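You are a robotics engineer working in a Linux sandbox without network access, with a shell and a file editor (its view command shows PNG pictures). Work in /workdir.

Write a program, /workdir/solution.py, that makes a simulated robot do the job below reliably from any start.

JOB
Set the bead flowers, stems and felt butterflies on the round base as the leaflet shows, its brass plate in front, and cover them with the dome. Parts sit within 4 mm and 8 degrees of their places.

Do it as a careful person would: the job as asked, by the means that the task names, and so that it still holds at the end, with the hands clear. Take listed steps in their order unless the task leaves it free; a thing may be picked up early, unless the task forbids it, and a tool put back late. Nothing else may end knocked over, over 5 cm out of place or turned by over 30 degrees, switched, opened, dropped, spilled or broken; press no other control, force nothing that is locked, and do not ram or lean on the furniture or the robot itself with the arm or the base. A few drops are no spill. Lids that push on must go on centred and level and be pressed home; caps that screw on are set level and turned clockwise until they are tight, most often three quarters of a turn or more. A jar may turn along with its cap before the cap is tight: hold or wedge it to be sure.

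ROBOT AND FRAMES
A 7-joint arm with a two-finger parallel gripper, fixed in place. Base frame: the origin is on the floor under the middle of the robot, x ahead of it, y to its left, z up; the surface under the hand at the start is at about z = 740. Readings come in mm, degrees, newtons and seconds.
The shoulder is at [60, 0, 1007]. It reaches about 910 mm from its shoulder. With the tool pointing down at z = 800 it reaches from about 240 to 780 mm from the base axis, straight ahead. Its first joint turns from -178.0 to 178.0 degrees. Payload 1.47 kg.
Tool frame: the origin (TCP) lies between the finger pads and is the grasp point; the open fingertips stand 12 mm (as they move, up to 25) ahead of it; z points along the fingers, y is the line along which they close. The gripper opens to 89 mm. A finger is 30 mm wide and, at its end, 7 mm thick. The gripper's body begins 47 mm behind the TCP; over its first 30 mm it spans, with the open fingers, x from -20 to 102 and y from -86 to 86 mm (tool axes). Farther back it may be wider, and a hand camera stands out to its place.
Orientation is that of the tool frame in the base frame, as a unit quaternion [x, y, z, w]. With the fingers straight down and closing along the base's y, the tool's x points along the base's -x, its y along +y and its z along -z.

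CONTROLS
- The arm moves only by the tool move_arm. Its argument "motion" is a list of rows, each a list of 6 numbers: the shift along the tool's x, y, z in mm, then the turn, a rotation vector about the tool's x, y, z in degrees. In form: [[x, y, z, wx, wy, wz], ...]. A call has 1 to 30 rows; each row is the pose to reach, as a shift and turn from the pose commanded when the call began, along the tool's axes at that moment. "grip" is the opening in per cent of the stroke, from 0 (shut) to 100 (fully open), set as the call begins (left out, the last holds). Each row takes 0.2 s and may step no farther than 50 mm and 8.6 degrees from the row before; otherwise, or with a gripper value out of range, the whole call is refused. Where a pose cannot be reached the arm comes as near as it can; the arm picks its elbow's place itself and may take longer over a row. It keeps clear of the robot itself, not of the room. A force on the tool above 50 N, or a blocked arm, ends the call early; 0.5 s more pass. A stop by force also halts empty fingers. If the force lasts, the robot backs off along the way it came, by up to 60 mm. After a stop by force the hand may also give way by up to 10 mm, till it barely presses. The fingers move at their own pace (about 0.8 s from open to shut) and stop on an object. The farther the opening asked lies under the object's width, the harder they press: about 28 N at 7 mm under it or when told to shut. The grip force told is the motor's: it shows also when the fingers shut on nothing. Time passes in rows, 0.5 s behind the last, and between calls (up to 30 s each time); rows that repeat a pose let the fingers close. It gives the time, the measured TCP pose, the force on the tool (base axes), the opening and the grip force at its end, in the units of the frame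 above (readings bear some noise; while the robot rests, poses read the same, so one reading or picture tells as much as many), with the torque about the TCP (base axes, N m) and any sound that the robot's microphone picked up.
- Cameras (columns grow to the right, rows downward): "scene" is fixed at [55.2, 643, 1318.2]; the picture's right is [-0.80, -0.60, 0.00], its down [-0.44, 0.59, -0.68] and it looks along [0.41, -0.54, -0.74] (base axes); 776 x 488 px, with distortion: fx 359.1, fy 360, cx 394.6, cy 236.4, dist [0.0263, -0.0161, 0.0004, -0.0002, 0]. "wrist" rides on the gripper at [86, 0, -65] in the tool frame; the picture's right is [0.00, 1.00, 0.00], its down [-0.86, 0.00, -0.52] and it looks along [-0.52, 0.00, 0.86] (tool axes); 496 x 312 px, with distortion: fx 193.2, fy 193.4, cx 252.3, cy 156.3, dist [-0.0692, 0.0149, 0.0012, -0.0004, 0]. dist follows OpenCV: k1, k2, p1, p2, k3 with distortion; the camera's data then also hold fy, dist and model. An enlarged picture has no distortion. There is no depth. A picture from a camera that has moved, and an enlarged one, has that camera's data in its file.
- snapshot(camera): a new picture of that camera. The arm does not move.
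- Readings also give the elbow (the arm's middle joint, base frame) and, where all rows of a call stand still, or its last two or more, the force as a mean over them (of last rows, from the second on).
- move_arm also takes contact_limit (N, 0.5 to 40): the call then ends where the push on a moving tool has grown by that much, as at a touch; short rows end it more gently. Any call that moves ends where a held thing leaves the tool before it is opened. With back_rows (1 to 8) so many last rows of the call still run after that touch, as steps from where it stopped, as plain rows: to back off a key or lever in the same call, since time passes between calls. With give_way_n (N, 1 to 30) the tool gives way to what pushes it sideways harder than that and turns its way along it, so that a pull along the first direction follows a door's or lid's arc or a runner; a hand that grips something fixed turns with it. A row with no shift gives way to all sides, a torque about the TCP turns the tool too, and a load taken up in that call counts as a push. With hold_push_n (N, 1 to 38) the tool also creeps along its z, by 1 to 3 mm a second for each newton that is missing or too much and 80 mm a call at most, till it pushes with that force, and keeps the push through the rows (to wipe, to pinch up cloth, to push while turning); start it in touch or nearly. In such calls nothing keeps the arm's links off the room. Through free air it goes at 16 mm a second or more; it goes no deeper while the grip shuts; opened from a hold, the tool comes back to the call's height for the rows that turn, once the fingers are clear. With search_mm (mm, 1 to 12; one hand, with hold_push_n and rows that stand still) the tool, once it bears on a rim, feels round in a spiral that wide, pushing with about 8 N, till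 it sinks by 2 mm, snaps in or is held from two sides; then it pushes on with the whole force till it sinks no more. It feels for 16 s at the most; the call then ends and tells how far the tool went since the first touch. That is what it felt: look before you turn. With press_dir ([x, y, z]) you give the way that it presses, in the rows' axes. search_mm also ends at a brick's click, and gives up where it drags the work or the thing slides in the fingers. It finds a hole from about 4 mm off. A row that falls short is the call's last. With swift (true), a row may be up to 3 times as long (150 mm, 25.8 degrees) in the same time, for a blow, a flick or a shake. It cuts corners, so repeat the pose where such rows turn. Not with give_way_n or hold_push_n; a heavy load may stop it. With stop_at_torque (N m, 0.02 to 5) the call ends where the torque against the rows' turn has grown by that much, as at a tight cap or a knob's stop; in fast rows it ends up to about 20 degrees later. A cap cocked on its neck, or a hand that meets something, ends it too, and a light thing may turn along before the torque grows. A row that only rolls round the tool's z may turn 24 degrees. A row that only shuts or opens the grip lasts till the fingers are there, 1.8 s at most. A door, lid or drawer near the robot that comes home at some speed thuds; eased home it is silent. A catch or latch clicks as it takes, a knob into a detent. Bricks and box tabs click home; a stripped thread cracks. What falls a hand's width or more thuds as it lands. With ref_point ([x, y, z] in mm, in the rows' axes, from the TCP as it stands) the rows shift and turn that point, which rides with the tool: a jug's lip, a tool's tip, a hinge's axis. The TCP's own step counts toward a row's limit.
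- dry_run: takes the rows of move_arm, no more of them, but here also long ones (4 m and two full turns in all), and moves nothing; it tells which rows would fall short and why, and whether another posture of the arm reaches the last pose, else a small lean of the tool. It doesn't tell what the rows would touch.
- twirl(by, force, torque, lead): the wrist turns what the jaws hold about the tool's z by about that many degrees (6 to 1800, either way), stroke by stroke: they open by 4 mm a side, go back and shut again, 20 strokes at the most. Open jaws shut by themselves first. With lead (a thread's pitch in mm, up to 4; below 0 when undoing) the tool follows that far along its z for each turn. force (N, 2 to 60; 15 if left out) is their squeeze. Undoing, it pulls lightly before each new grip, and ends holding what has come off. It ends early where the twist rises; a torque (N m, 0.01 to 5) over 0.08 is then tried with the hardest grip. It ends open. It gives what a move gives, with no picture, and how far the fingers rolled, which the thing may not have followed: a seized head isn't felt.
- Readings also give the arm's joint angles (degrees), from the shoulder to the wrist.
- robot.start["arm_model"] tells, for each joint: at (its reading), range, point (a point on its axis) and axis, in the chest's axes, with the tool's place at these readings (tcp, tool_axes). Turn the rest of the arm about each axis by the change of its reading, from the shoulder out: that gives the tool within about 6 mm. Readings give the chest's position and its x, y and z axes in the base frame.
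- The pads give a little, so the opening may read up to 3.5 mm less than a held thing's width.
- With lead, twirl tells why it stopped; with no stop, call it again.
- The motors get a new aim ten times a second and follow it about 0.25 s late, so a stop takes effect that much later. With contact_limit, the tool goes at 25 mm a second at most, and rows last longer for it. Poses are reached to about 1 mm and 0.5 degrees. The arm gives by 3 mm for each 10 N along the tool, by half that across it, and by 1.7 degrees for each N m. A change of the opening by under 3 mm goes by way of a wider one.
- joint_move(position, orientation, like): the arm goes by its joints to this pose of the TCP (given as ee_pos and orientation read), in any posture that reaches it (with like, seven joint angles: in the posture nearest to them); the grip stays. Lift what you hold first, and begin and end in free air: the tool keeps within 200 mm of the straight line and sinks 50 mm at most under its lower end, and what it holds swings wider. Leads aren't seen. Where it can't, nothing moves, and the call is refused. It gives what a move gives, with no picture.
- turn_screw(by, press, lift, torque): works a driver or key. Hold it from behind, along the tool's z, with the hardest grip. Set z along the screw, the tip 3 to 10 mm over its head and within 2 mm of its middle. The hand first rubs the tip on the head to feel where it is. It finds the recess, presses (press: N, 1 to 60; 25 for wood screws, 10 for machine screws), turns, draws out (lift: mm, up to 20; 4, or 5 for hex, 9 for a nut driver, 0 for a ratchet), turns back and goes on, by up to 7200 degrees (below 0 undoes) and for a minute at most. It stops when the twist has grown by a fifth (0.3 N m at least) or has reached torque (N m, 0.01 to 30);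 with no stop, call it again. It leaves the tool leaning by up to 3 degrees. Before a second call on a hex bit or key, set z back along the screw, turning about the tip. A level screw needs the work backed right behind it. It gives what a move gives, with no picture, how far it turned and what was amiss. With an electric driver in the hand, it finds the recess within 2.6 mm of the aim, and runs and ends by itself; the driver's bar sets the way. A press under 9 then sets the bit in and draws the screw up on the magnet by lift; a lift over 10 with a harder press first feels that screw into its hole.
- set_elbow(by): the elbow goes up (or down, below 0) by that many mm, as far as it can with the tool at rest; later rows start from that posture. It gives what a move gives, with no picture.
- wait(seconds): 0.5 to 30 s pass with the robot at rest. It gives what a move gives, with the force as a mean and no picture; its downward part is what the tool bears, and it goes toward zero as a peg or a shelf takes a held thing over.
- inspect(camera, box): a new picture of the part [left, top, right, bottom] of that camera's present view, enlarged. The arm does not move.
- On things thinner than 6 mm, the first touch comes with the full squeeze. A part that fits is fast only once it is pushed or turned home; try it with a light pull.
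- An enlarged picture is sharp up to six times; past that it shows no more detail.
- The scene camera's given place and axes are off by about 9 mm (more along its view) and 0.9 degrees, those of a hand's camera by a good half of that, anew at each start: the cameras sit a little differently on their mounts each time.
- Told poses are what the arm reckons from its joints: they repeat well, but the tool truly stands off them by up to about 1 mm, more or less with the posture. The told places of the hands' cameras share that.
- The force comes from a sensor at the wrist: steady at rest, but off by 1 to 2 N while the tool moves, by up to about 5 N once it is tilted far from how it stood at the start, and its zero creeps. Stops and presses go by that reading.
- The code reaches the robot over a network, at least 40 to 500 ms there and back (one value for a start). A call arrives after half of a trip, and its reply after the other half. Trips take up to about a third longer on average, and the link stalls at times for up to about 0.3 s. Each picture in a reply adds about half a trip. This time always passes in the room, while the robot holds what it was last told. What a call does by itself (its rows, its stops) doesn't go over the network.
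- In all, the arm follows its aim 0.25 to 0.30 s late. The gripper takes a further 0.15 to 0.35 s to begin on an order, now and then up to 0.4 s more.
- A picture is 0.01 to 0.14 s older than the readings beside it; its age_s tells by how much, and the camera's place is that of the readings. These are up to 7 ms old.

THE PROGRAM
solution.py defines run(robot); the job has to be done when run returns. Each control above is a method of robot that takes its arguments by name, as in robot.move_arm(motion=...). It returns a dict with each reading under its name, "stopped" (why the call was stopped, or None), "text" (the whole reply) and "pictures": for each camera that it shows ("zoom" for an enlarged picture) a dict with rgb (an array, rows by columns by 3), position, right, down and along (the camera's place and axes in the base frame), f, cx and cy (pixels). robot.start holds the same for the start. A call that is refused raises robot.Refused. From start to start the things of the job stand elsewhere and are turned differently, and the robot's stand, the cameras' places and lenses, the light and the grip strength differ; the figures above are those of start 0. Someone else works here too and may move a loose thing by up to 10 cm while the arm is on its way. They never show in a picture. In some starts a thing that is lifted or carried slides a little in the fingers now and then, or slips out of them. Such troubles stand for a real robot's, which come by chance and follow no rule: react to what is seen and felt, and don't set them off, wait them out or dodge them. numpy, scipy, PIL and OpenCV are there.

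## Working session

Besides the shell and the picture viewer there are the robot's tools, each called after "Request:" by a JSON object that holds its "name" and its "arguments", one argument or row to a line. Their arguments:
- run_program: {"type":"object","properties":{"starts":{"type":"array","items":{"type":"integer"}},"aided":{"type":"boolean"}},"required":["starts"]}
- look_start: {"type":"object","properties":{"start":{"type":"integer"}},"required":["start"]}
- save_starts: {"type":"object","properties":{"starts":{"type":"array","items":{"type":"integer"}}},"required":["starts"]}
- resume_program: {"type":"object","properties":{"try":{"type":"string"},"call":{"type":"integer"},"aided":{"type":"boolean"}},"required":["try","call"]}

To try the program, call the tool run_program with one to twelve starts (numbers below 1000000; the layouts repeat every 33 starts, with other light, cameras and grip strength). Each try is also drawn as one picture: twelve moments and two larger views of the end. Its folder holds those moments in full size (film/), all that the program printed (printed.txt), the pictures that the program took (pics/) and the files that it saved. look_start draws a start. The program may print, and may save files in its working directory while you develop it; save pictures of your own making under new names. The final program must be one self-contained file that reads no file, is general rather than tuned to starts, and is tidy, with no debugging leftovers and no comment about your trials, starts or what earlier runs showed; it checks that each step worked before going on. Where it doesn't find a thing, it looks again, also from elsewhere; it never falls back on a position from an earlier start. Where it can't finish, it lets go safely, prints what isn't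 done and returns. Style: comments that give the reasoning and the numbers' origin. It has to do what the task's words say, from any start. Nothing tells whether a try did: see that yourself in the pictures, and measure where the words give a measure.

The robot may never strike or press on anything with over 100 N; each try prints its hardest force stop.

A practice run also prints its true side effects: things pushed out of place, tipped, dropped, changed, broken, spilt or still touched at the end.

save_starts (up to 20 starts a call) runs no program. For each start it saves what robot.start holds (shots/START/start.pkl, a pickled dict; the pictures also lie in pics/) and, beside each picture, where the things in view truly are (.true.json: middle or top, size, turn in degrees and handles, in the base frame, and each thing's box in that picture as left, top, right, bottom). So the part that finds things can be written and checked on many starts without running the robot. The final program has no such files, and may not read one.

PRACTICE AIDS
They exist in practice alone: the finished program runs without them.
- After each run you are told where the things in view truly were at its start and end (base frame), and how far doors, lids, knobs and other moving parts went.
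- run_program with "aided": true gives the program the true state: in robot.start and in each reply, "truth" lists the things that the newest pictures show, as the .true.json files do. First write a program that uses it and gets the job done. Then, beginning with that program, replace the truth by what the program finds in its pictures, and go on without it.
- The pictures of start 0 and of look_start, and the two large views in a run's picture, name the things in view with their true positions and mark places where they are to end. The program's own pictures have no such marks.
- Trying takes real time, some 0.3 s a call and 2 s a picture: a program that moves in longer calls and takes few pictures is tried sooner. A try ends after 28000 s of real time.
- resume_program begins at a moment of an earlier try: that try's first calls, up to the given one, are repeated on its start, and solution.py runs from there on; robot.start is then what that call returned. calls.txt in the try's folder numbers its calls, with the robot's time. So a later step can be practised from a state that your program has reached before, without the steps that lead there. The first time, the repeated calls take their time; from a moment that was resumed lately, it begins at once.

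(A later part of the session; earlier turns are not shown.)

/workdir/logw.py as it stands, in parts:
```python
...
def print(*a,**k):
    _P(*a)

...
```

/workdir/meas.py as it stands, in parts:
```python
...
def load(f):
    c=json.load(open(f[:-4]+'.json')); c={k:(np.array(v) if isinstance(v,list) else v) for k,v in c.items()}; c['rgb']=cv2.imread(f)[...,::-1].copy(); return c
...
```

```bash
cd /workdir && cat src/p2_arm.py && cat logw.py && cat tour.py
```

```text
# ---------------------------------------------------------------------------------- arm

# From the arm model: the shoulder's place, the stretched length from there to the wrist joint,
# and the way from the wrist joint to the TCP across and along the tool.
SHOULDER = vec(60, 0, 1007)
ARM_LENGTH, WRIST_ACROSS, WRIST_ALONG = 649., 76., 247.
OPEN = 88.8
STILL = [0.] * 6


def posture(pose):
    """Distance from shoulder to wrist joint, and the last joint's angle, with the elbow straight up."""
    along = pose.R[:, 2]
    flange = pose.p - WRIST_ALONG * along - SHOULDER
    out = unit(flange * [1, 1, 0])
    across = unit(out - (out @ along) * along)
    roll = -bearing([across @ pose.R[:, 0], across @ pose.R[:, 1]])
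    return norm(flange - WRIST_ACROSS * across), roll


def reachable(pose):
    """Keeps 12 mm off the stretched arm, and as far out as the task's 240 mm for the folded one."""
    return 200 < posture(pose)[0] < ARM_LENGTH - 12 and norm(pose.p[:2]) > 250


class Arm:
    """Moves in the base frame, the grip in mm, and pictures with a corrected camera."""

    def __init__(self, robot):
        self.robot = robot
        self.lens = robot.start['pictures']['wrist']
        self.mount_error = np.zeros(6)
        self.gains = np.ones(3)
        self._read(robot.start)

    def _read(self, reply, aim=None):
        self.reply = reply
        self.opening = reply['gripper_width']
        self.force = vec(reply['contact_force'])
        self.torque = vec(reply['wrist_torque'])
        self.roll = reply['joint angles'][6]
        self.pose = Pose(vec(reply['ee_pos']), Rotation.from_quat(reply['orientation']).as_matrix())
        # Rows count from the commanded pose, so an aim that was reached beats the noisy reading.
        if aim and norm(aim.p - self.pose.p) < 1.2 and norm(rotvec(aim.R.T @ self.pose.R)) < .7:
            self.pose = aim
        return reply['stopped']

    def _send(self, poses, **options):
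        back = self.pose.inverse()
        rows = [vec(q.p, rotvec(q.R)).tolist() for q in (back @ pose for pose in poses)]
        reply = self.robot.move_arm(motion=rows, **options)
        return self._read(reply, None if reply['stopped'] else poses[-1])

    def _swing(self, goal):
        """Turn about the vertical on the way to goal, the way round that the last joint allows.

        The joint ends at 175 degrees; the arm makes up some 25 more by moving its elbow aside.
        """
        turn = wrap(tool_yaw(goal.R) - tool_yaw(self.pose.R))
        now = self.roll + wrap(posture(self.pose)[1] - self.roll)
        about = now - turn + wrap(bearing(goal.p - SHOULDER) - bearing(self.pose.p - SHOULDER))
        then = about + wrap(posture(goal)[1] - about)
        return turn + 360 * np.sign(then) * (abs(then) > 200)

    def go(self, goal, speed=200., turn_rate=35., **options):
        """Straight move that starts and ends softly. Returns why it was stopped, or None."""
        start, swing = self.pose, self._swing(goal)
        rest = rotvec(start.R.T @ rz(-swing) @ goal.R)
        angle, way = abs(swing) + norm(rest), norm(goal.p - start.p)
        # A row takes 0.2 s; one call takes 30 rows, two of which go to the soft start and end.
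        rows = max(way / (.2 * speed), angle / (.2 * turn_rate), 1)
        calls = int(np.ceil(max(rows / 26, angle / 170)))
        n = int(np.ceil(rows / calls)) + 2
        steps = np.minimum(np.minimum(np.arange(n), np.arange(n)[::-1]) * .34 + .33, 1) if n > 3 else np.ones(2)
        for call in range(calls):
            shares = (call + np.cumsum(steps) / steps.sum()) / calls
            stopped = self._send([Pose(start.p + s * (goal.p - start.p), rz(s * swing) @ start.R @ rot(s * rest))
                                  for s in shares], **options)
            if stopped:
                return stopped
        return None

    def move(self, goal, **options):
        """A move that has to arrive."""
        stopped = self.go(goal, **options)
        if stopped:
            raise Trouble('the arm was stopped: ' + stopped)

    def grip(self, opening):
        """Opening 0 squeezes with the full force."""
        return self._read(self.robot.move_arm(motion=[STILL], grip=percent(opening)), self.pose)

    def rest(self):
        self._read(self.robot.wait(seconds=.5), self.pose)

    def _view(self, picture):
        view = View(picture, self.mount_error, self.gains)
        self.pose = view.tool  # the camera's told pose is steadier than the TCP's
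        return view

    def snapshot(self):
        return self._view(self.robot.snapshot(camera='wrist')['pictures']['wrist'])

    def zoom(self, point, half):
        """Enlarged picture that shows half mm above and below the point."""
        eye = self.pose @ MOUNT
        wide = View(dict(self.lens, position=eye.p, right=eye.R[:, 0], down=eye.R[:, 1], along=eye.R[:, 2]),
                    self.mount_error)
        share = np.clip(2 * wide.f[1] * half / max(wide.depth(point), 1) / wide.size[1], 1 / 6, 1)
        reach = share * wide.size / 2
        middle = np.clip(wide.project(point), reach, wide.size - reach)
        box = [int(round(x)) for x in vec(middle - reach, middle + reach)]
        return self._view(self.robot.inspect(camera='wrist', box=box)['pictures']['zoom'])


def percent(opening):
    return float(np.clip(100 * opening / OPEN, 0, 100))


import pickle as _pk, time as _tm
class _Log:
    """development only: records every reply"""
    def __init__(s,r):
        s._r=r; s.start=r.start; s.Refused=r.Refused; s.L=[('start',{},r.start)]
    def __getattr__(s,n):
        f=getattr(s._r,n)
        def g(**k):
            o=f(**k); s.L.append((n,k,o))
            if n not in('snapshot','inspect','dry_run') and VERB:
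                _P(f"  [{len(s.L)-1}] {n} t={o['time']} p={o['ee_pos']} F={o['contact_force']} w={o['gripper_width']} gf={o['gripper_force']} j={[round(x) for x in o['joint angles']]}",{a:b for a,b in k.items() if a!='motion'},o['stopped'] or '')
            return o
        return g
    def save(s):
        _pk.dump(s.L,open('log.pkl','wb'))
VERB=True
_F=open('trace.txt','w')
def _P(*a,**k):
    _print(*a,file=_F); _F.flush()
import builtins as _b
_print=_b.print
def print(*a,**k):
    _P(*a)

_run=run
def run(robot):
    r=_Log(robot)
    try: _run(r)
    finally: r.save()
NAMES=dict(red='red bead flower',yellow='yellow bead flower',pink='pink bead flower',short='short brass stem',medium='medium brass stem',long='long brass stem',orange='orange felt butterfly',blue='blue felt butterfly',purple='purple felt butterfly',dome='clear display dome',base='round walnut base')
def run(robot):
    a=Arm(robot); T={t['name']:t for t in robot.start['truth']}
    def tag(t): robot.L[-1][2]['tag']=t
    B=vec(T[NAMES['base']]['centre'][:2],780); rad=bearing(B-SHOULDER)
    g=Pose(B+UP*230-heading(rad)*20,tool_axes(rad-45))
    a._read(robot.joint_move(position=g.p.tolist(),orientation=Rotation.from_matrix(g.R).as_quat().tolist(),like=[rad,15,0,95,0,80,-135]))
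    a.zoom(B,120); tag('cal')
    for roll,lean,h,back in ((-145,20,140,100),(-75,-20,150,-20),(0,0,150,-40),(70,15,150,60),(140,-10,170,0)):
        y=rad-180-roll
        a.move(Pose(B+UP*h-heading(y)*back,tool_axes(y,lean))); a.zoom(B,85); tag('cal')
        if roll==0:
            a.move(Pose(B+UP*300+heading(45)*20,tool_axes(225))); a.snapshot(); tag('wide')
            for u in (-260,0,260): a.zoom(B+heading(-45)*u-heading(45)*50,175); tag('tile')
    T.update({t['name']:t for t in a.reply['truth']})
    for n in ('dome','yellow','red','pink','base','long','short','medium','blue','purple','orange'):
        t=T[NAMES[n]]; top=vec(t['centre'][:2],t['foot_top_z'][1])
        a.move(a.pose.raised_to(max(a.pose.p[2],960)))
        if n=='base':
            a.move(Pose(B+UP*230,tool_axes(15,30))); a.zoom(B+heading(45)*165+heading(-45)*100+UP*10,70); tag('leaf'); a.snapshot(); tag('leafwide')
            a.move(Pose(vec(B[:2]-120,1000),tool_axes(15))); continue
        if n in ('blue','purple','orange'): g=Pose(top+heading(45)*15+UP*55,tool_axes(45,28))
        elif n=='dome': g=Pose(top+UP*50,tool_axes(bearing(top-SHOULDER)+25,20))
        elif n in ('long','short','medium'): g=Pose(vec(top[:2],max(top[2]+50,870)),tool_axes(bearing(top-SHOULDER)-40))
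        else: g=Pose(top+UP*60,tool_axes(45))
        a.move(g.raised_to(max(960,g.p[2])),grip=100 if n in ('blue','purple','orange') else 60); a.move(g)
        a.zoom(top-UP*(t['size'][2]/2 if n!='dome' else 15),{'long':60,'medium':50}.get(n,40)); tag(n)
        if n in('red','short','purple','dome'): a.snapshot(); tag(n+'wide')
    a.move(a.pose.raised_to(930))
```

```bash
cd /workdir && cat core0.py lib0.py cal0.py meas.py mont.py tab.py; ls runs/010_start3 runs/010_start3/pics | head -80
```

```text
import numpy as np, cv2
from scipy.spatial.transform import Rotation
from scipy.optimize import least_squares
from scipy.ndimage import map_coordinates, gaussian_filter
UP=np.array([0,0,1.])
def rotv(v): return Rotation.from_rotvec(v,degrees=True).as_matrix()
def rz(a): return rotv([0,0,a])
def heading(a): return rz(a)[:,0]
def tool(yaw,lean=0.): return rz(yaw)@rotv([0,-lean,0])@np.diag([-1.,1,-1])
def tip(w): return 55*np.sqrt(1-((w/2-9)/55)**2)-30
MOUNT_P=np.array([86.35,0,-65.25]); _s=.517; _c=(1-_s*_s)**.5
MOUNT_R=np.array([[0,-_c,-_s],[1,0,0],[0,-_s,_c]])
class View:
    def __init__(s,pic,fix):
        s.pic=pic; s.rgb=pic.get('rgb'); s.f=np.array([pic['f'],pic.get('fy',pic['f'])]); s.c=np.array([pic['cx'],pic['cy']]); s.dist=pic.get('dist')
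        U,_,V=np.linalg.svd(np.stack([pic['right'],pic['down'],pic['along']],1)); s.A0=U@V; s.p0=np.array(pic['position'],float)
        s.R=s.A0@MOUNT_R.T; s.tcp=s.p0-s.R@MOUNT_P
        s.fix(fix)
    def fix(s,x):
        s.p=s.p0+s.A0@x[:3]; s.A=s.A0@rotv(x[3:6]); return s
    def depth(s,P): return (np.asarray(P)-s.p)@s.A[:,2]
    def project(s,P):
        Q=(np.asarray(P,float)-s.p)@s.A; z=np.maximum(Q[...,2],1.); x=Q[...,0]/z; y=Q[...,1]/z
        if s.dist is not None:
            k1,k2,p1,p2,k3=s.dist; r=x*x+y*y; g=1+k1*r+k2*r*r+k3*r**3
            x,y=x*g+2*p1*x*y+p2*(r+2*x*x), y*g+p1*(r+2*y*y)+2*p2*x*y
        return np.stack([x,y],-1)*s.f+s.c
    def flat(s,c,z,half,res):
        n=int(2*half/res)+1; g=(np.arange(n)-(n-1)/2)*res
        X,Y=np.meshgrid(c[0]+g,c[1]+g)
        uv=s.project(np.stack([X,Y,np.full_like(X,z)],-1)).astype(np.float32)
        return cv2.remap(s.rgb,uv[...,0],uv[...,1],cv2.INTER_CUBIC).astype(np.float32),g
HOLES=np.array([[0,-53],[-50,35],[50,35],[36,-18],[-36,-18],[0,22.]])
def ringk(r0,r1,res):
    n=int(8/res); g=np.arange(-n,n+1)*res; r=np.hypot(*np.meshgrid(g,g)); k=((r>=r0)&(r<r1)).astype(np.float32); return k/k.sum()
def holes(v,c,z):
    res=.5; im,g=v.flat(c,z,95,res)
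    L=np.log(im[...,:2].mean(-1)+8)
    s=cv2.filter2D(L,-1,ringk(3.6,4.6,res)-ringk(0,2.5,res)); s[cv2.erode((im.sum(-1)>0).astype(np.uint8),np.ones((21,21)))==0]=0
    s[np.hypot(*np.meshgrid(g,g))>78]=0
    mx=(s==cv2.dilate(s,np.ones((21,21))))&(s>.3)
    out=[]; lum=gaussian_filter(v.rgb[...,:2].astype(float).mean(-1),.6)
    for i,j in sorted(zip(*np.nonzero(mx)),key=lambda t:-s[t])[:6]:
        p=np.array([c[0]+g[j],c[1]+g[i]])
        for it in range(2):
            th=np.arange(32)*np.pi/16; d=np.stack([np.cos(th),np.sin(th)],-1); r=np.arange(1.5,5,.05)
            P=p+d[:,None]*r[None,:,None]; uv=v.project(np.concatenate([P,np.full(P.shape[:2]+(1,),z)],-1))
            rr=r[np.gradient(map_coordinates(lum,[uv[...,1],uv[...,0]],order=3),axis=1).argmax(1)]
            p=p+least_squares(lambda x:d@x[:2]+x[2]-rr,[0,0,3],loss='soft_l1',f_scale=.1).x[:2]
        out.append(p)
    return out
class Arm:
    def __init__(s,robot):
        s.r=robot; s.cal=np.zeros(6); s.read(robot.start); s.lens=robot.start['pictures']['wrist']
    def read(s,o):
        s.o=o; s.p=np.array(o['ee_pos'],float); s.R=Rotation.from_quat(o['orientation']).as_matrix(); s.w=o['gripper_width']; s.F=np.array(o['contact_force']); return o
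    def go(s,p,R=None,step=45.,ang=8.,hold=0,**kw):
        R=s.R if R is None else R
        while True:
            d=s.R.T@(np.array(p,float)-s.p); w=Rotation.from_matrix(s.R.T@R).as_rotvec(degrees=True)
            n=max(1,int(np.ceil(max(np.linalg.norm(d)/step,np.linalg.norm(w)/ang))))
            rows=[[float(x) for x in np.r_[d,w]*k/n] for k in range(1,n+1)]
            part=n>30-hold
            o=s.read(s.r.move_arm(motion=rows[:24] if part else rows+[rows[-1]]*hold,**kw))
            if o['stopped'] or not part: return o
    def grip(s,w,n=1): return s.read(s.r.move_arm(motion=[[0.]*6]*n,grip=float(np.clip(w/.888,0,100))))
    def wait(s,t=.5): return s.read(s.r.wait(seconds=t))
    def take(s,o,k):
        v=View(o['pictures'][k],s.cal); s.p,s.R=v.tcp,v.R; return v
    def snap(s): return s.take(s.r.snapshot(camera='wrist'),'wrist')
    def zoom(s,P,half):
        A=s.R@MOUNT_R; v=View(dict(s.lens,position=s.p+s.R@MOUNT_P,right=A[:,0],down=A[:,1],along=A[:,2]),s.cal)
        u,w=v.project(P); h=np.clip(v.f[0]*half/v.depth(P),26,156); b=h*496/312
        u=np.clip(u,b,496-b); w=np.clip(w,h,312-h)
        return s.take(s.r.inspect(camera='wrist',box=[int(u-b),int(w-h),int(u+b),int(w+h)]),'zoom')
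def truth(a):
    T={t['name']:t for t in a.r.start['truth']}; T.update({t['name']:t for t in a.o['truth']}); return T
def calibrate(a):
    T=truth(a)['round walnut base']; c=np.array(T['centre'][:2]); B=np.array([*c,780]); obs=[]
    W=HOLES@rz(T['yaw'])[:2,:2].T+c
    for yaw,lean,h,back in ((-100,0,130,0),(-60,-20,110,0),(-20,0,130,-60),(20,20,100,60)):
        a.go(B+[0,0,h]-heading(yaw)*back,tool(yaw,lean),hold=1); v=a.zoom(B,85)
        for p in holes(v,c,780):
            d=np.linalg.norm(W-p,axis=1)
            if d.min()<13: obs.append((v,d.argmin(),v.project([*p,780])))
    def f(x):
        P=np.c_[HOLES@rz(x[9])[:2,:2].T+x[6:8],np.full(6,x[8])]
        return np.concatenate([(v.fix(x).project(P[i])-uv)*v.depth(P[i])/v.f for v,i,uv in obs])
    s=least_squares(f,np.r_[np.zeros(6),c,780,T['yaw']],loss='soft_l1',f_scale=.3)
    a.cal=s.x[:6]; print('cal',len(obs),s.x.round(2),np.sqrt((s.fun**2).mean()).round(3))
    return s.x[6:9],s.x[9]
def save(v,n): cv2.imwrite(n+'.png',v.rgb[::-1,::-1,::-1])
import numpy as np, cv2, time, pickle
from scipy.spatial.transform import Rotation as Rot

def rz(a): return Rot.from_euler('z',a,degrees=True).as_matrix()
DOWN=np.diag([-1.,1,-1])
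def tool(yaw,pitch=0.):
    # yaw: direction in which the camera looks (tool -x), pitch: fingers lean toward it
    return rz(yaw)@Rot.from_euler('y',-pitch,degrees=True).as_matrix()@DOWN
class Arm:
    def __init__(s,robot):
        s.r=robot; s.last=robot.start
        s.p=np.array(robot.start['ee_pos'],float); s.R=Rot.from_quat(robot.start['orientation']).as_matrix()
    def rows(s,p,R,step=45.,ang=8.):
        d=s.R.T@(np.array(p,float)-s.p); w=Rot.from_matrix(s.R.T@R).as_rotvec(degrees=True)
        n=max(1,int(np.ceil(max(np.linalg.norm(d)/step,np.linalg.norm(w)/ang))))
        return [list(map(float,np.r_[d,w]*k/n)) for k in range(1,n+1)]
    def go(s,p,R=None,step=45.,ang=8.,hold=0,**kw):
        R=s.R if R is None else R
        p=np.array(p,float)
        while True:
            rows=s.rows(p,R,step,ang)
            part=len(rows)>30-hold
            rows=rows[:28] if part else rows+[rows[-1]]*hold
            o=s.r.move_arm(motion=rows,**kw); s.last=o
            if o['stopped']:
                print('STOP',o['text'])
                s.p=np.array(o['ee_pos'],float); s.R=Rot.from_quat(o['orientation']).as_matrix(); return o
            s.p=s.p+s.R@np.array(rows[-1][:3]); s.R=s.R@Rot.from_rotvec(rows[-1][3:],degrees=True).as_matrix()
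            if not part: return o
def truth(o): return {t['name']:t for t in o['truth']} if isinstance(o['truth'],list) else o['truth']
def proj(cam,P):
    P=np.asarray(P,float)-cam['position']
    z=P@cam['along']; x=P@cam['right']/z; y=P@cam['down']/z
    if cam.get('dist') is not None:
        k1,k2,p1,p2,k3=cam['dist']; r=x*x+y*y; g=1+k1*r+k2*r*r+k3*r**3
        x,y=x*g+2*p1*x*y+p2*(r+2*x*x), y*g+p1*(r+2*y*y)+2*p2*x*y
    return np.stack([cam['cx']+cam['f']*x,cam['cy']+cam.get('fy',cam['f'])*y],-1)
def zoom(robot,cam,P,half,name=None,flip=True):
    u,v=proj(cam,P); d=(np.asarray(P)-cam['position'])@cam['along']
    h=max(26,cam['f']*half/d); w=h*496/312
    u=np.clip(u,w,496-w); v=np.clip(v,h,312-h)
    o=robot.inspect(camera='wrist',box=[int(u-w),int(v-h),int(u+w),int(v+h)])
    z=o['pictures']['zoom']
    if name: cv2.imwrite(name+'.png',z['rgb'][::-1,::-1,::-1] if flip else z['rgb'][...,::-1])
    return z
import pickle,numpy as np,cv2,sys
from scipy.optimize import least_squares
from scipy.ndimage import map_coordinates, gaussian_filter
from lib0 import *
def ortho(cam,c,z,half,res):
    n=int(2*half/res)+1
    g=(np.arange(n)-(n-1)/2)*res
    X,Y=np.meshgrid(c[0]+g,c[1]+g)
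    uv=proj(cam,np.stack([X,Y,np.full_like(X,z)],-1)).astype(np.float32)
    return cv2.remap(cam['rgb'],uv[...,0],uv[...,1],cv2.INTER_CUBIC).astype(np.float32),g
def ringk(r0,r1,res):
    n=int(8/res); g=np.arange(-n,n+1)*res; r=np.hypot(*np.meshgrid(g,g)); k=((r>=r0)&(r<r1)).astype(np.float32); return k/k.sum()
def holes(cam,c):
    res=.5; im,g=ortho(cam,c,780,95,res)
    L=np.log(im[...,:2].mean(-1)+8)
    s=cv2.filter2D(L,-1,ringk(3.6,4.6,res)-ringk(0,2.5,res)); s[cv2.erode((im.sum(-1)>0).astype(np.uint8),np.ones((21,21)))==0]=0
    s[np.hypot(*np.meshgrid(g,g))>78]=0
    mx=(s==cv2.dilate(s,np.ones((21,21))))&(s>.3)
    out=[]
    for i,j in sorted(zip(*np.nonzero(mx)),key=lambda t:-s[t])[:6]:
        p=np.array([c[0]+g[j],c[1]+g[i]])
        lum=gaussian_filter(cam['rgb'][...,:2].astype(float).mean(-1),.6)
        for it in range(2):
            th=np.arange(32)*np.pi/16; d=np.stack([np.cos(th),np.sin(th)],-1); r=np.arange(1.5,5,.05)
            P=p+d[:,None]*r[None,:,None]; uv=proj(cam,np.concatenate([P,np.full(P.shape[:2]+(1,),780)],-1))
            v=map_coordinates(lum,[uv[...,1],uv[...,0]],order=3); gr=np.gradient(v,axis=1)
            rr=r[gr.argmax(1)]
            sol=least_squares(lambda x:d@x[:2]+x[2]-rr,[0,0,3],loss='soft_l1',f_scale=.1).x
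            p=p+sol[:2]
        out.append((p,sol[2],s[i,j]))
    return out
NOM=np.array([[0,-55],[-50,45],[50,45],[-36,-20],[36,-20],[0,28.]])
def corr(cam,x):
    A=np.stack([cam['right'],cam['down'],cam['along']],1)
    U,_,V=np.linalg.svd(A);A=U@V
    A2=A@Rot.from_rotvec(x[3:],degrees=True).as_matrix()
    return dict(cam,position=cam['position']+A@x[:3],right=A2[:,0],down=A2[:,1],along=A2[:,2])
if __name__=='__main__':
  for run in sys.argv[1:]:
    L=pickle.load(open(run+'/log.pkl','rb'))
    T=truth(L[0][2])['round walnut base']; c=np.array(T['centre'][:2]); yaw=T['yaw']
    obs=[]
    for n,k,o in L:
        if n=='inspect':
            cam=o['pictures']['zoom']; H=holes(cam,c)
            W=NOM@rz(yaw)[:2,:2].T+c
            for p,r,s in H:
                d=np.linalg.norm(W-p,axis=1)
                if d.min()<13: obs.append((cam,d.argmin(),proj(cam,[*p,780]),r))
    def f(x):
        P=x[7:].reshape(6,2); r=[]
        for cam,i,uv,_ in obs:
            cc=corr(cam,x[:6]); Q=np.array([*P[i],x[6]])
            r.append((proj(cc,Q)-uv)*((Q-cc['position'])@cc['along'])/cc['f'])
        return np.concatenate(r)
    s=least_squares(f,np.r_[np.zeros(6),780,W.ravel()],loss='soft_l1',f_scale=.3)
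    print(run,len(obs),'rms',np.sqrt((s.fun**2).mean()).round(3),'cal',s.x[:6].round(2),'z',s.x[6].round(2),'r',np.median([o[3] for o in obs]))
    print(((s.x[7:].reshape(6,2)-c)@rz(yaw)[:2,:2]).round(2).tolist())
    J=s.jac; print('sd',(np.sqrt(np.diag(np.linalg.inv(J.T@J)))*.2)[:7].round(2))
    r=s.fun.reshape(-1,2); ids=[id(o[0]) for o in obs]
    print([r[np.array(ids)==u].mean(0).round(2).tolist() for u in dict.fromkeys(ids)])
import json,glob,cv2,numpy as np
from cal0 import *
def load(f):
    c=json.load(open(f[:-4]+'.json')); c={k:(np.array(v) if isinstance(v,list) else v) for k,v in c.items()}; c['rgb']=cv2.imread(f)[...,::-1].copy(); return c
def plane(cam,O,e1,e2,w,h,s):
    x=np.arange(-w*s,w*s)/s; y=np.arange(h[1]*s,h[0]*s,-1)/s
    X,Y=np.meshgrid(x,y); P=np.array(O)+X[...,None]*e1+Y[...,None]*e2
    uv=proj(cam,P).astype(np.float32)
    im=cv2.remap(cam['rgb'],uv[...,0],uv[...,1],cv2.INTER_CUBIC)[...,::-1].copy()
    im=(255*(im/255.)**.7).astype(np.uint8)
    for t in range(-100,1000,5):
        if -w<=t<w:
            im[::6,int((t+w)*s)]=(0,255,255) if t%10==0 else (255,255,0)
            if t%10==0: cv2.putText(im,str(t),(int((t+w)*s),10),0,.35,(0,255,255))
        if h[0]<t<=h[1]:
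            im[int((h[1]-t)*s),::6]=(0,255,255) if t%10==0 else (255,255,0)
            if t%10==0: cv2.putText(im,str(t),(0,int((h[1]-t)*s)),0,.35,(0,255,255))
    return im
def side(cam,xy,w,h,s):
    d=np.array([*xy,0])-cam['position']; d[2]=0; d/=np.linalg.norm(d)
    return plane(cam,[*xy,0],np.array([d[1],-d[0],0]),np.array([0,0,1.]),w,h,s)
def tile(ims,cols):
    h=max(i.shape[0] for i in ims); w=max(i.shape[1] for i in ims); rows=(len(ims)+cols-1)//cols
    M=np.zeros((rows*h,cols*w,3),np.uint8)
    for k,i in enumerate(ims): M[k//cols*h:k//cols*h+i.shape[0],k%cols*w:k%cols*w+i.shape[1]]=i
    return M
if __name__=='__main__':
    Z=sorted(glob.glob('runs/006_start0/pics/*zoom.png'))
    names='L00 L01 L02 L10 L11 L12 L20 L21 L22 B0 B1 B2 Fr0 Fr1 Fp0 Fp1 D0 D1 D2 S0 S1 S2 U0 U1 U2 U3'.split()
    x=np.array([-0.29,-0.75,6.35,-0.06,0.11,-0.22])
    C={n:corr(load(f),x) for n,f in zip(names,Z)}
    f=np.array([1,1,0])/2**.5; rt=np.array([1,-1,0])/2**.5
    ims=[side(C['Fp0'],(436,213),24,(745,785),12),side(C['S0'],(201.3,456),36,(745,805),8),side(C['U0'],(251,541),36,(745,805),8),side(C['D1'],(622,247.6),24,(875,915),12),
     plane(C['U2'],[251,541,790],rt,f,36,(-28,32),8),plane(C['U1'],[251,541,790],rt,f,36,(-28,32),8)]
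    cv2.imwrite('m.png',tile(ims,3))
import sys,cv2,numpy as np
def mont(files,out,cols=2,scale=1.0,label=True):
    ims=[cv2.imread(f) for f in files]
    ims=[cv2.resize(i,None,fx=scale,fy=scale,interpolation=cv2.INTER_AREA if scale<1 else cv2.INTER_CUBIC) for i in ims]
    h=max(i.shape[0] for i in ims); w=max(i.shape[1] for i in ims)
    rows=(len(ims)+cols-1)//cols
    M=np.zeros((rows*h,cols*w,3),np.uint8)
    for k,i in enumerate(ims):
        if label: cv2.putText(i,'/'.join(files[k].split('/')[-3::2]),(3,12),0,0.4,(0,255,255),1)
        M[k//cols*h:k//cols*h+i.shape[0],k%cols*w:k%cols*w+i.shape[1]]=i
    cv2.imwrite(out,M)
if __name__=='__main__':
    mont(sys.argv[4:],sys.argv[1],int(sys.argv[2]),float(sys.argv[3]))
import json,pickle,glob,os
for s in sorted(int(x) for x in os.listdir('shots')):
    d=pickle.load(open(f'shots/{s}/start.pkl','rb'))
    th={}
    for c in ('scene','wrist'):
        for t in json.load(open(f'shots/{s}/pics/000_{c}.true.json'))['things']: th[t['name']]=t
    print('==',s,d['ee_pos'],d['orientation'],'cam',d['pictures']['scene']['position'],d['pictures']['scene']['f'],d['pictures']['wrist']['f'],d['pictures']['wrist']['position']-d['ee_pos'], d['chest position'])
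    for n in sorted(th): 
        t=th[n]; print('   ',n,t['centre'],t['size'],t['yaw'],t['tilt'],t['foot_top_z'])
runs/010_start3:
calls.txt
film
film.png
log.pkl
pics
printed.txt
solution.py
trace.txt

runs/010_start3/pics:
000_scene.json
000_scene.png
000_wrist.json
000_wrist.png
002_zoom.json
002_zoom.png
005_zoom.json
005_zoom.png
008_zoom.json
008_zoom.png
010_zoom.json
010_zoom.png
013_wrist.json
013_wrist.png
014_zoom.json
014_zoom.png
015_zoom.json
015_zoom.png
016_zoom.json
016_zoom.png
019_zoom.json
019_zoom.png
022_zoom.json
022_zoom.png
027_zoom.json
027_zoom.png
028_wrist.json
028_wrist.png
033_zoom.json
033_zoom.png
038_zoom.json
038_zoom.png
039_wrist.json
039_wrist.png
044_zoom.json
044_zoom.png
053_zoom.json
053_zoom.png
054_wrist.json
054_wrist.png
060_zoom.json
060_zoom.png
065_zoom.json
065_zoom.png
066_wrist.json
066_wrist.png
072_zoom.json
072_zoom.png
077_zoom.json
077_zoom.png
082_zoom.json
082_zoom.png
083_wrist.json
083_wrist.png
088_zoom.json
088_zoom.png
```

View /workdir/start0/pics/000_wrist.png

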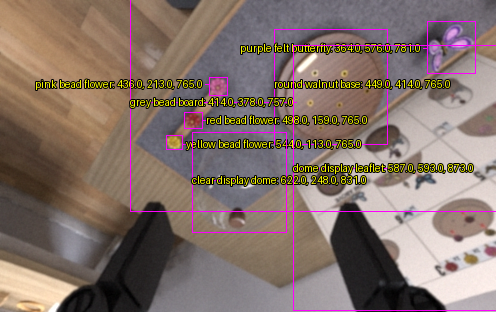

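```bash
cd /workdir && cat > tg.py <<'E'
import pickle,cv2,numpy as np,sys
def tagged(run):
    L=pickle.load(open(run+'/log.pkl','rb')); out=[]
    for n,k,o in L:
        if 'tag' in o: out.append((o['tag'],list(o['pictures'].values())[0],o))
    return L,out
def tile(ims,cols):
    h=max(i.shape[0] for i in ims); w=max(i.shape[1] for i in ims); rows=(len(ims)+cols-1)//cols
    M=np.zeros((rows*h,cols*w,3),np.uint8)
    for k,i in enumerate(ims): M[k//cols*h:k//cols*h+i.shape[0],k%cols*w:k%cols*w+i.shape[1]]=i
    return M
if __name__=='__main__':
    tags=sys.argv[1].split(','); ims=[]
    for s in sys.argv[4:]:
        L,T=tagged(s if '/' in s else f'runs/010_start{s}')
        for t,p,o in T:
            if t in tags: ims.append(cv2.resize(p['rgb'][::-1,::-1,::-1],None,fx=float(sys.argv[3]),fy=float(sys.argv[3]),interpolation=cv2.INTER_AREA))
    print(len(ims),ims[0].shape); cv2.imwrite('m.png',tile(ims,int(sys.argv[2])))
E
python tg.py leaf,leafwide 2 1 3 10 15 20
```

```text
8 (312, 496, 3)
```

View /workdir/m.png

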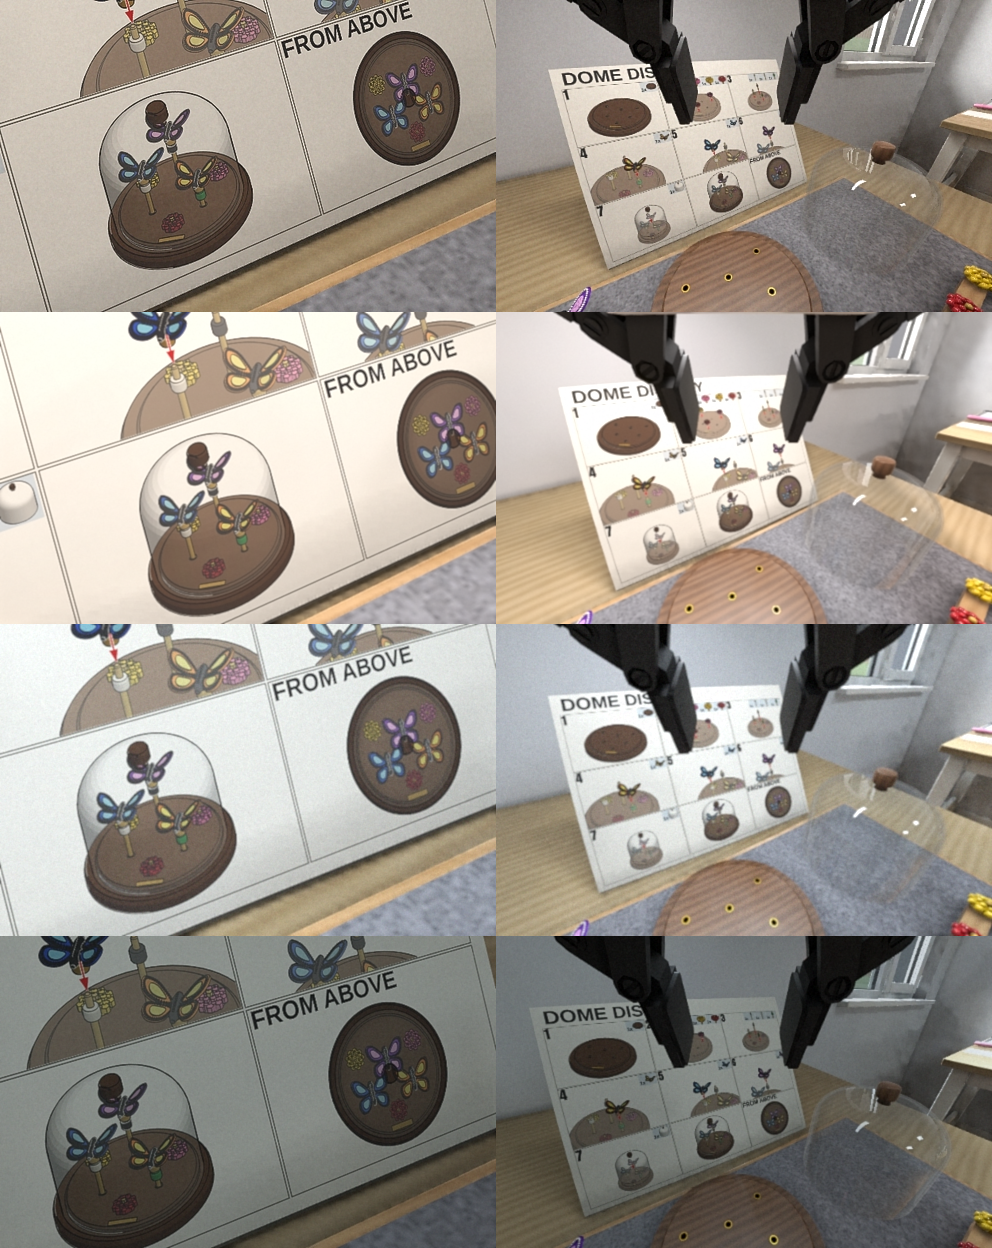

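```bash
cd /workdir && python tg.py wide,tile 4 0.9 3 10 15 20 2 11 && cp m.png m2.png && python tg.py dome,yellow,red,pink,long,short,medium,blue,purple,orange 5 0.7 3 10 20
```

```text
24 (281, 446, 3)
30 (218, 347, 3)
```

View /workdir/m2.png

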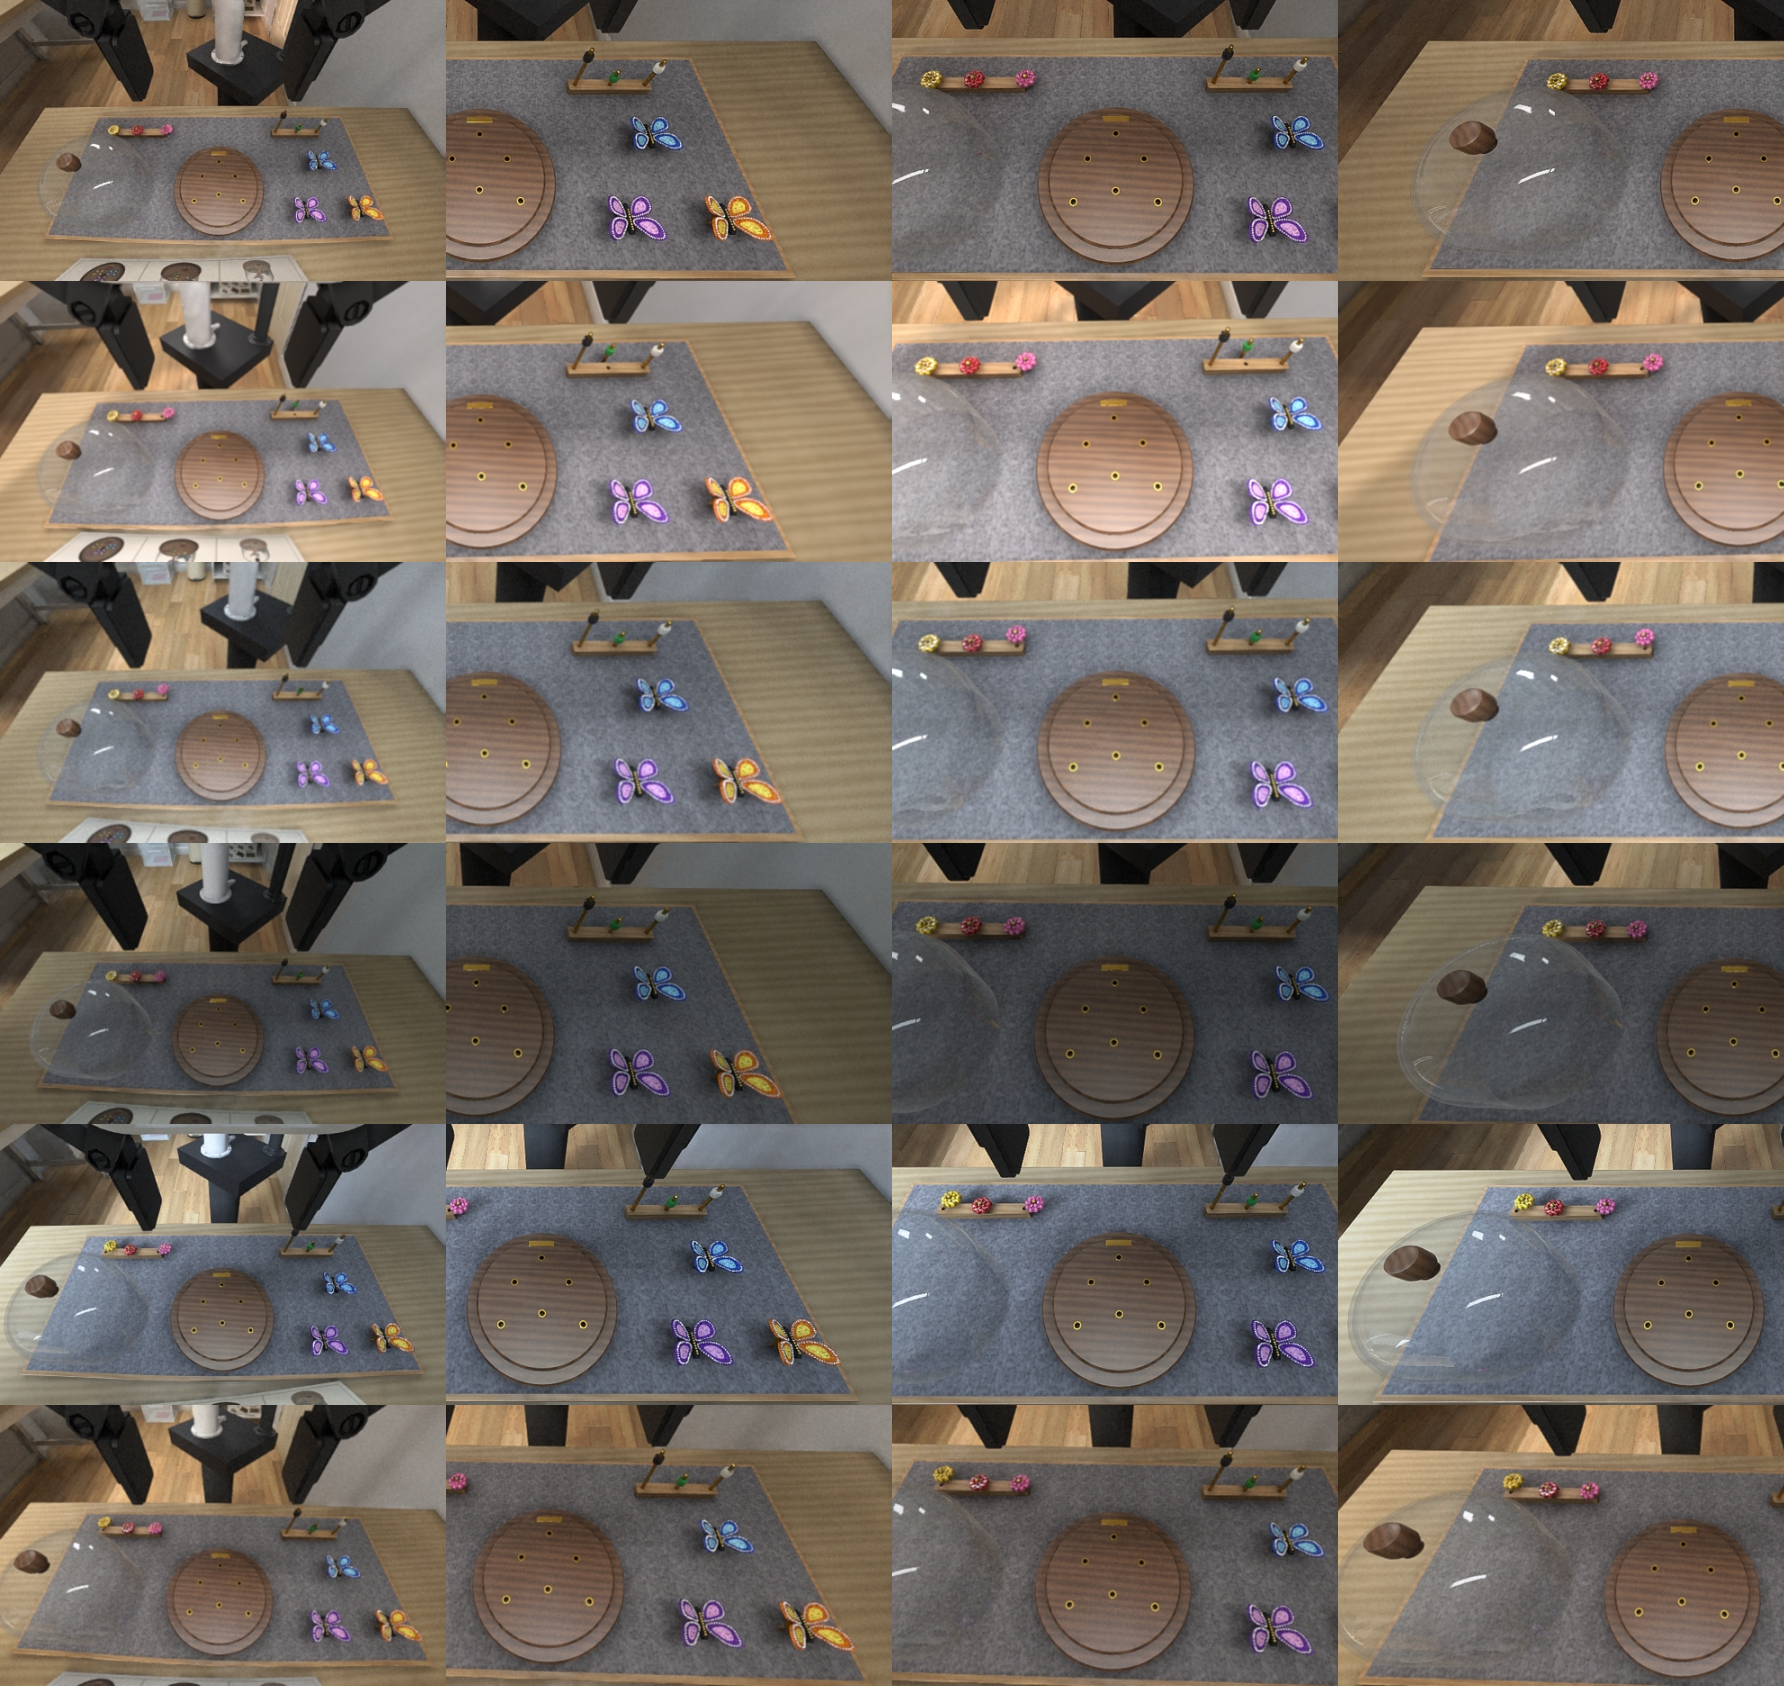

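View /workdir/m.png

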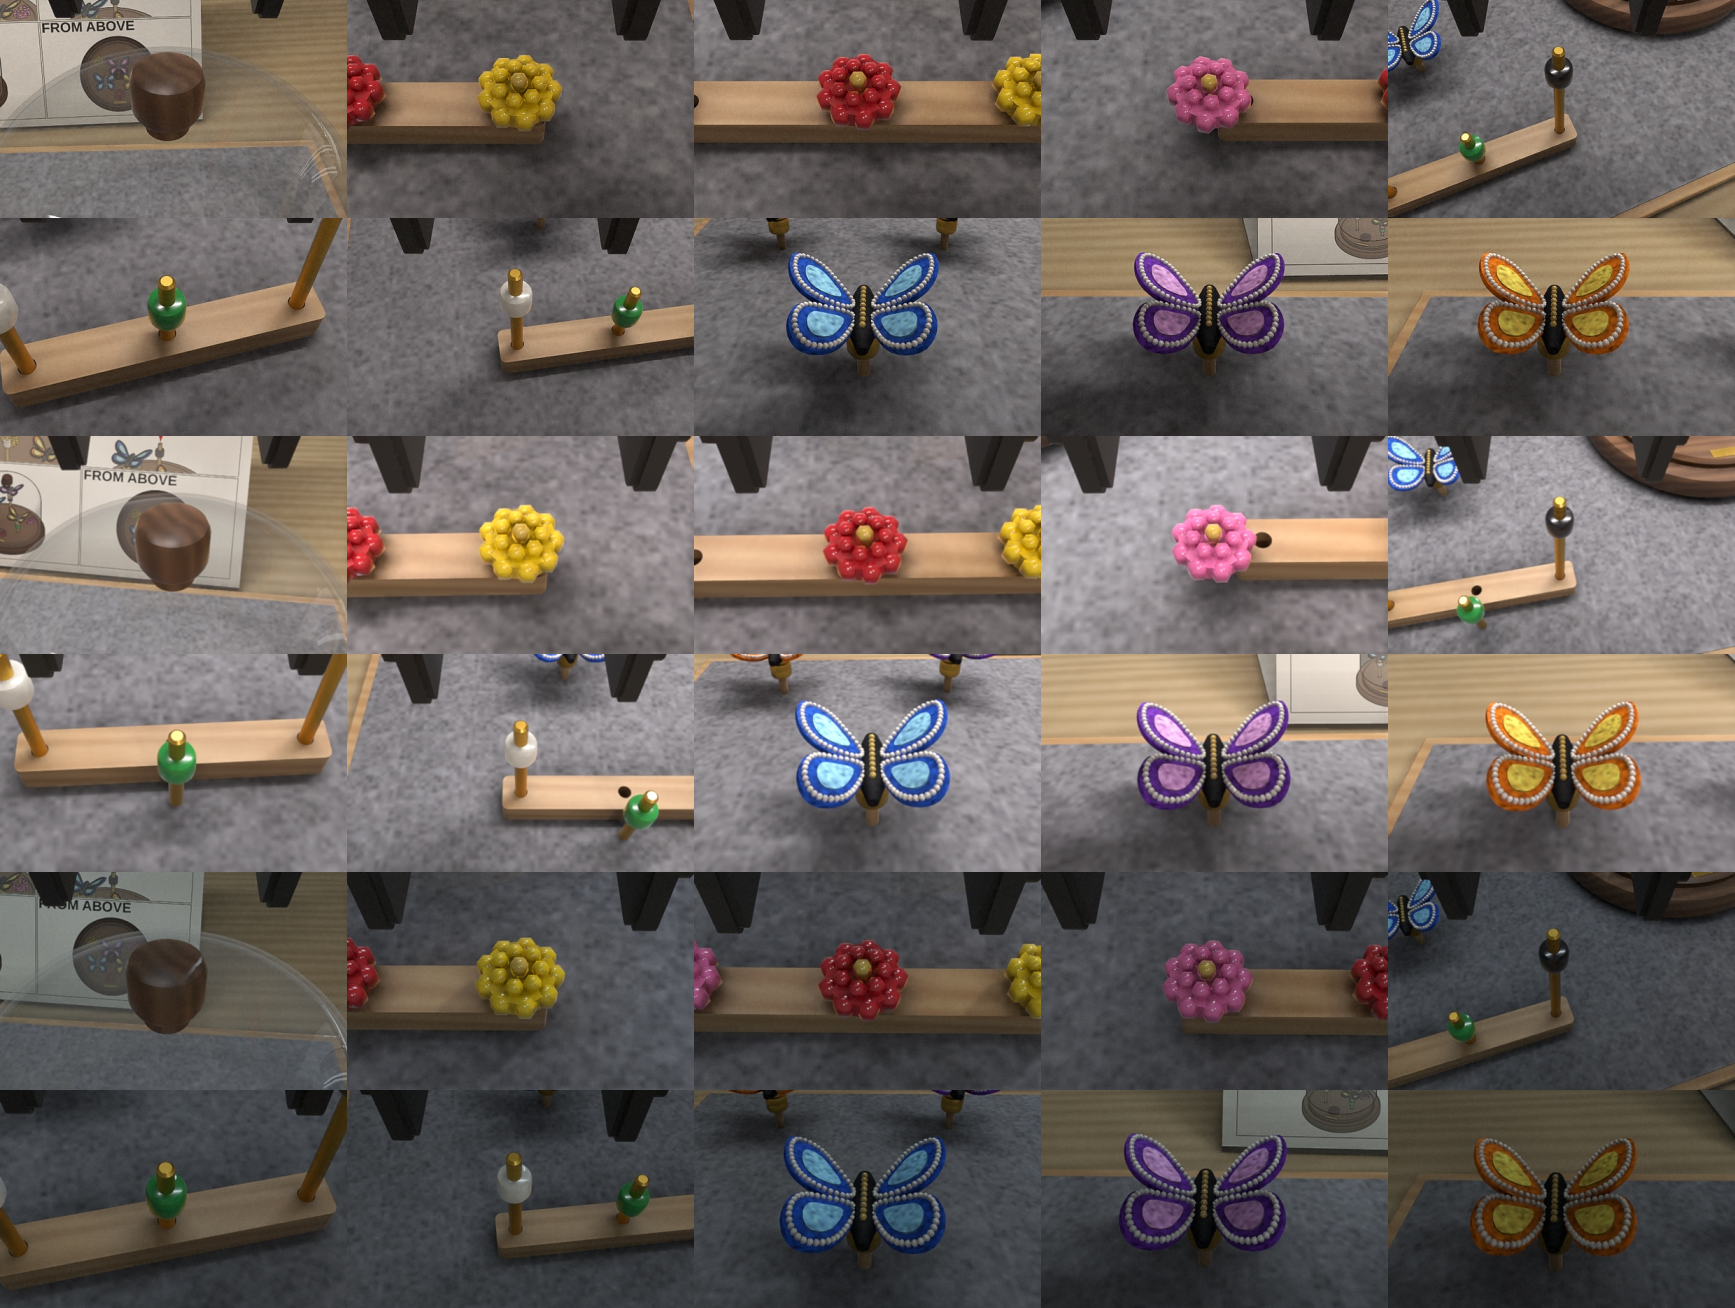

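```bash
cd /workdir && python - <<'E'
import pickle,cv2
from tg import tile
L=pickle.load(open('runs/008_start5/log.pkl','rb')); ims=[]
for i,(n,k,o) in enumerate(L):
    if n=='inspect' and i>12:
        im=o['pictures']['zoom']['rgb'][::-1,::-1,::-1].copy(); im=cv2.resize(im,None,fx=.7,fy=.7,interpolation=cv2.INTER_AREA); cv2.putText(im,str(i),(2,12),0,.45,(0,255,255)); ims.append(im)
print(len(ims)); cv2.imwrite('m.png',tile(ims[:30],5))
E
```

```text
30
```

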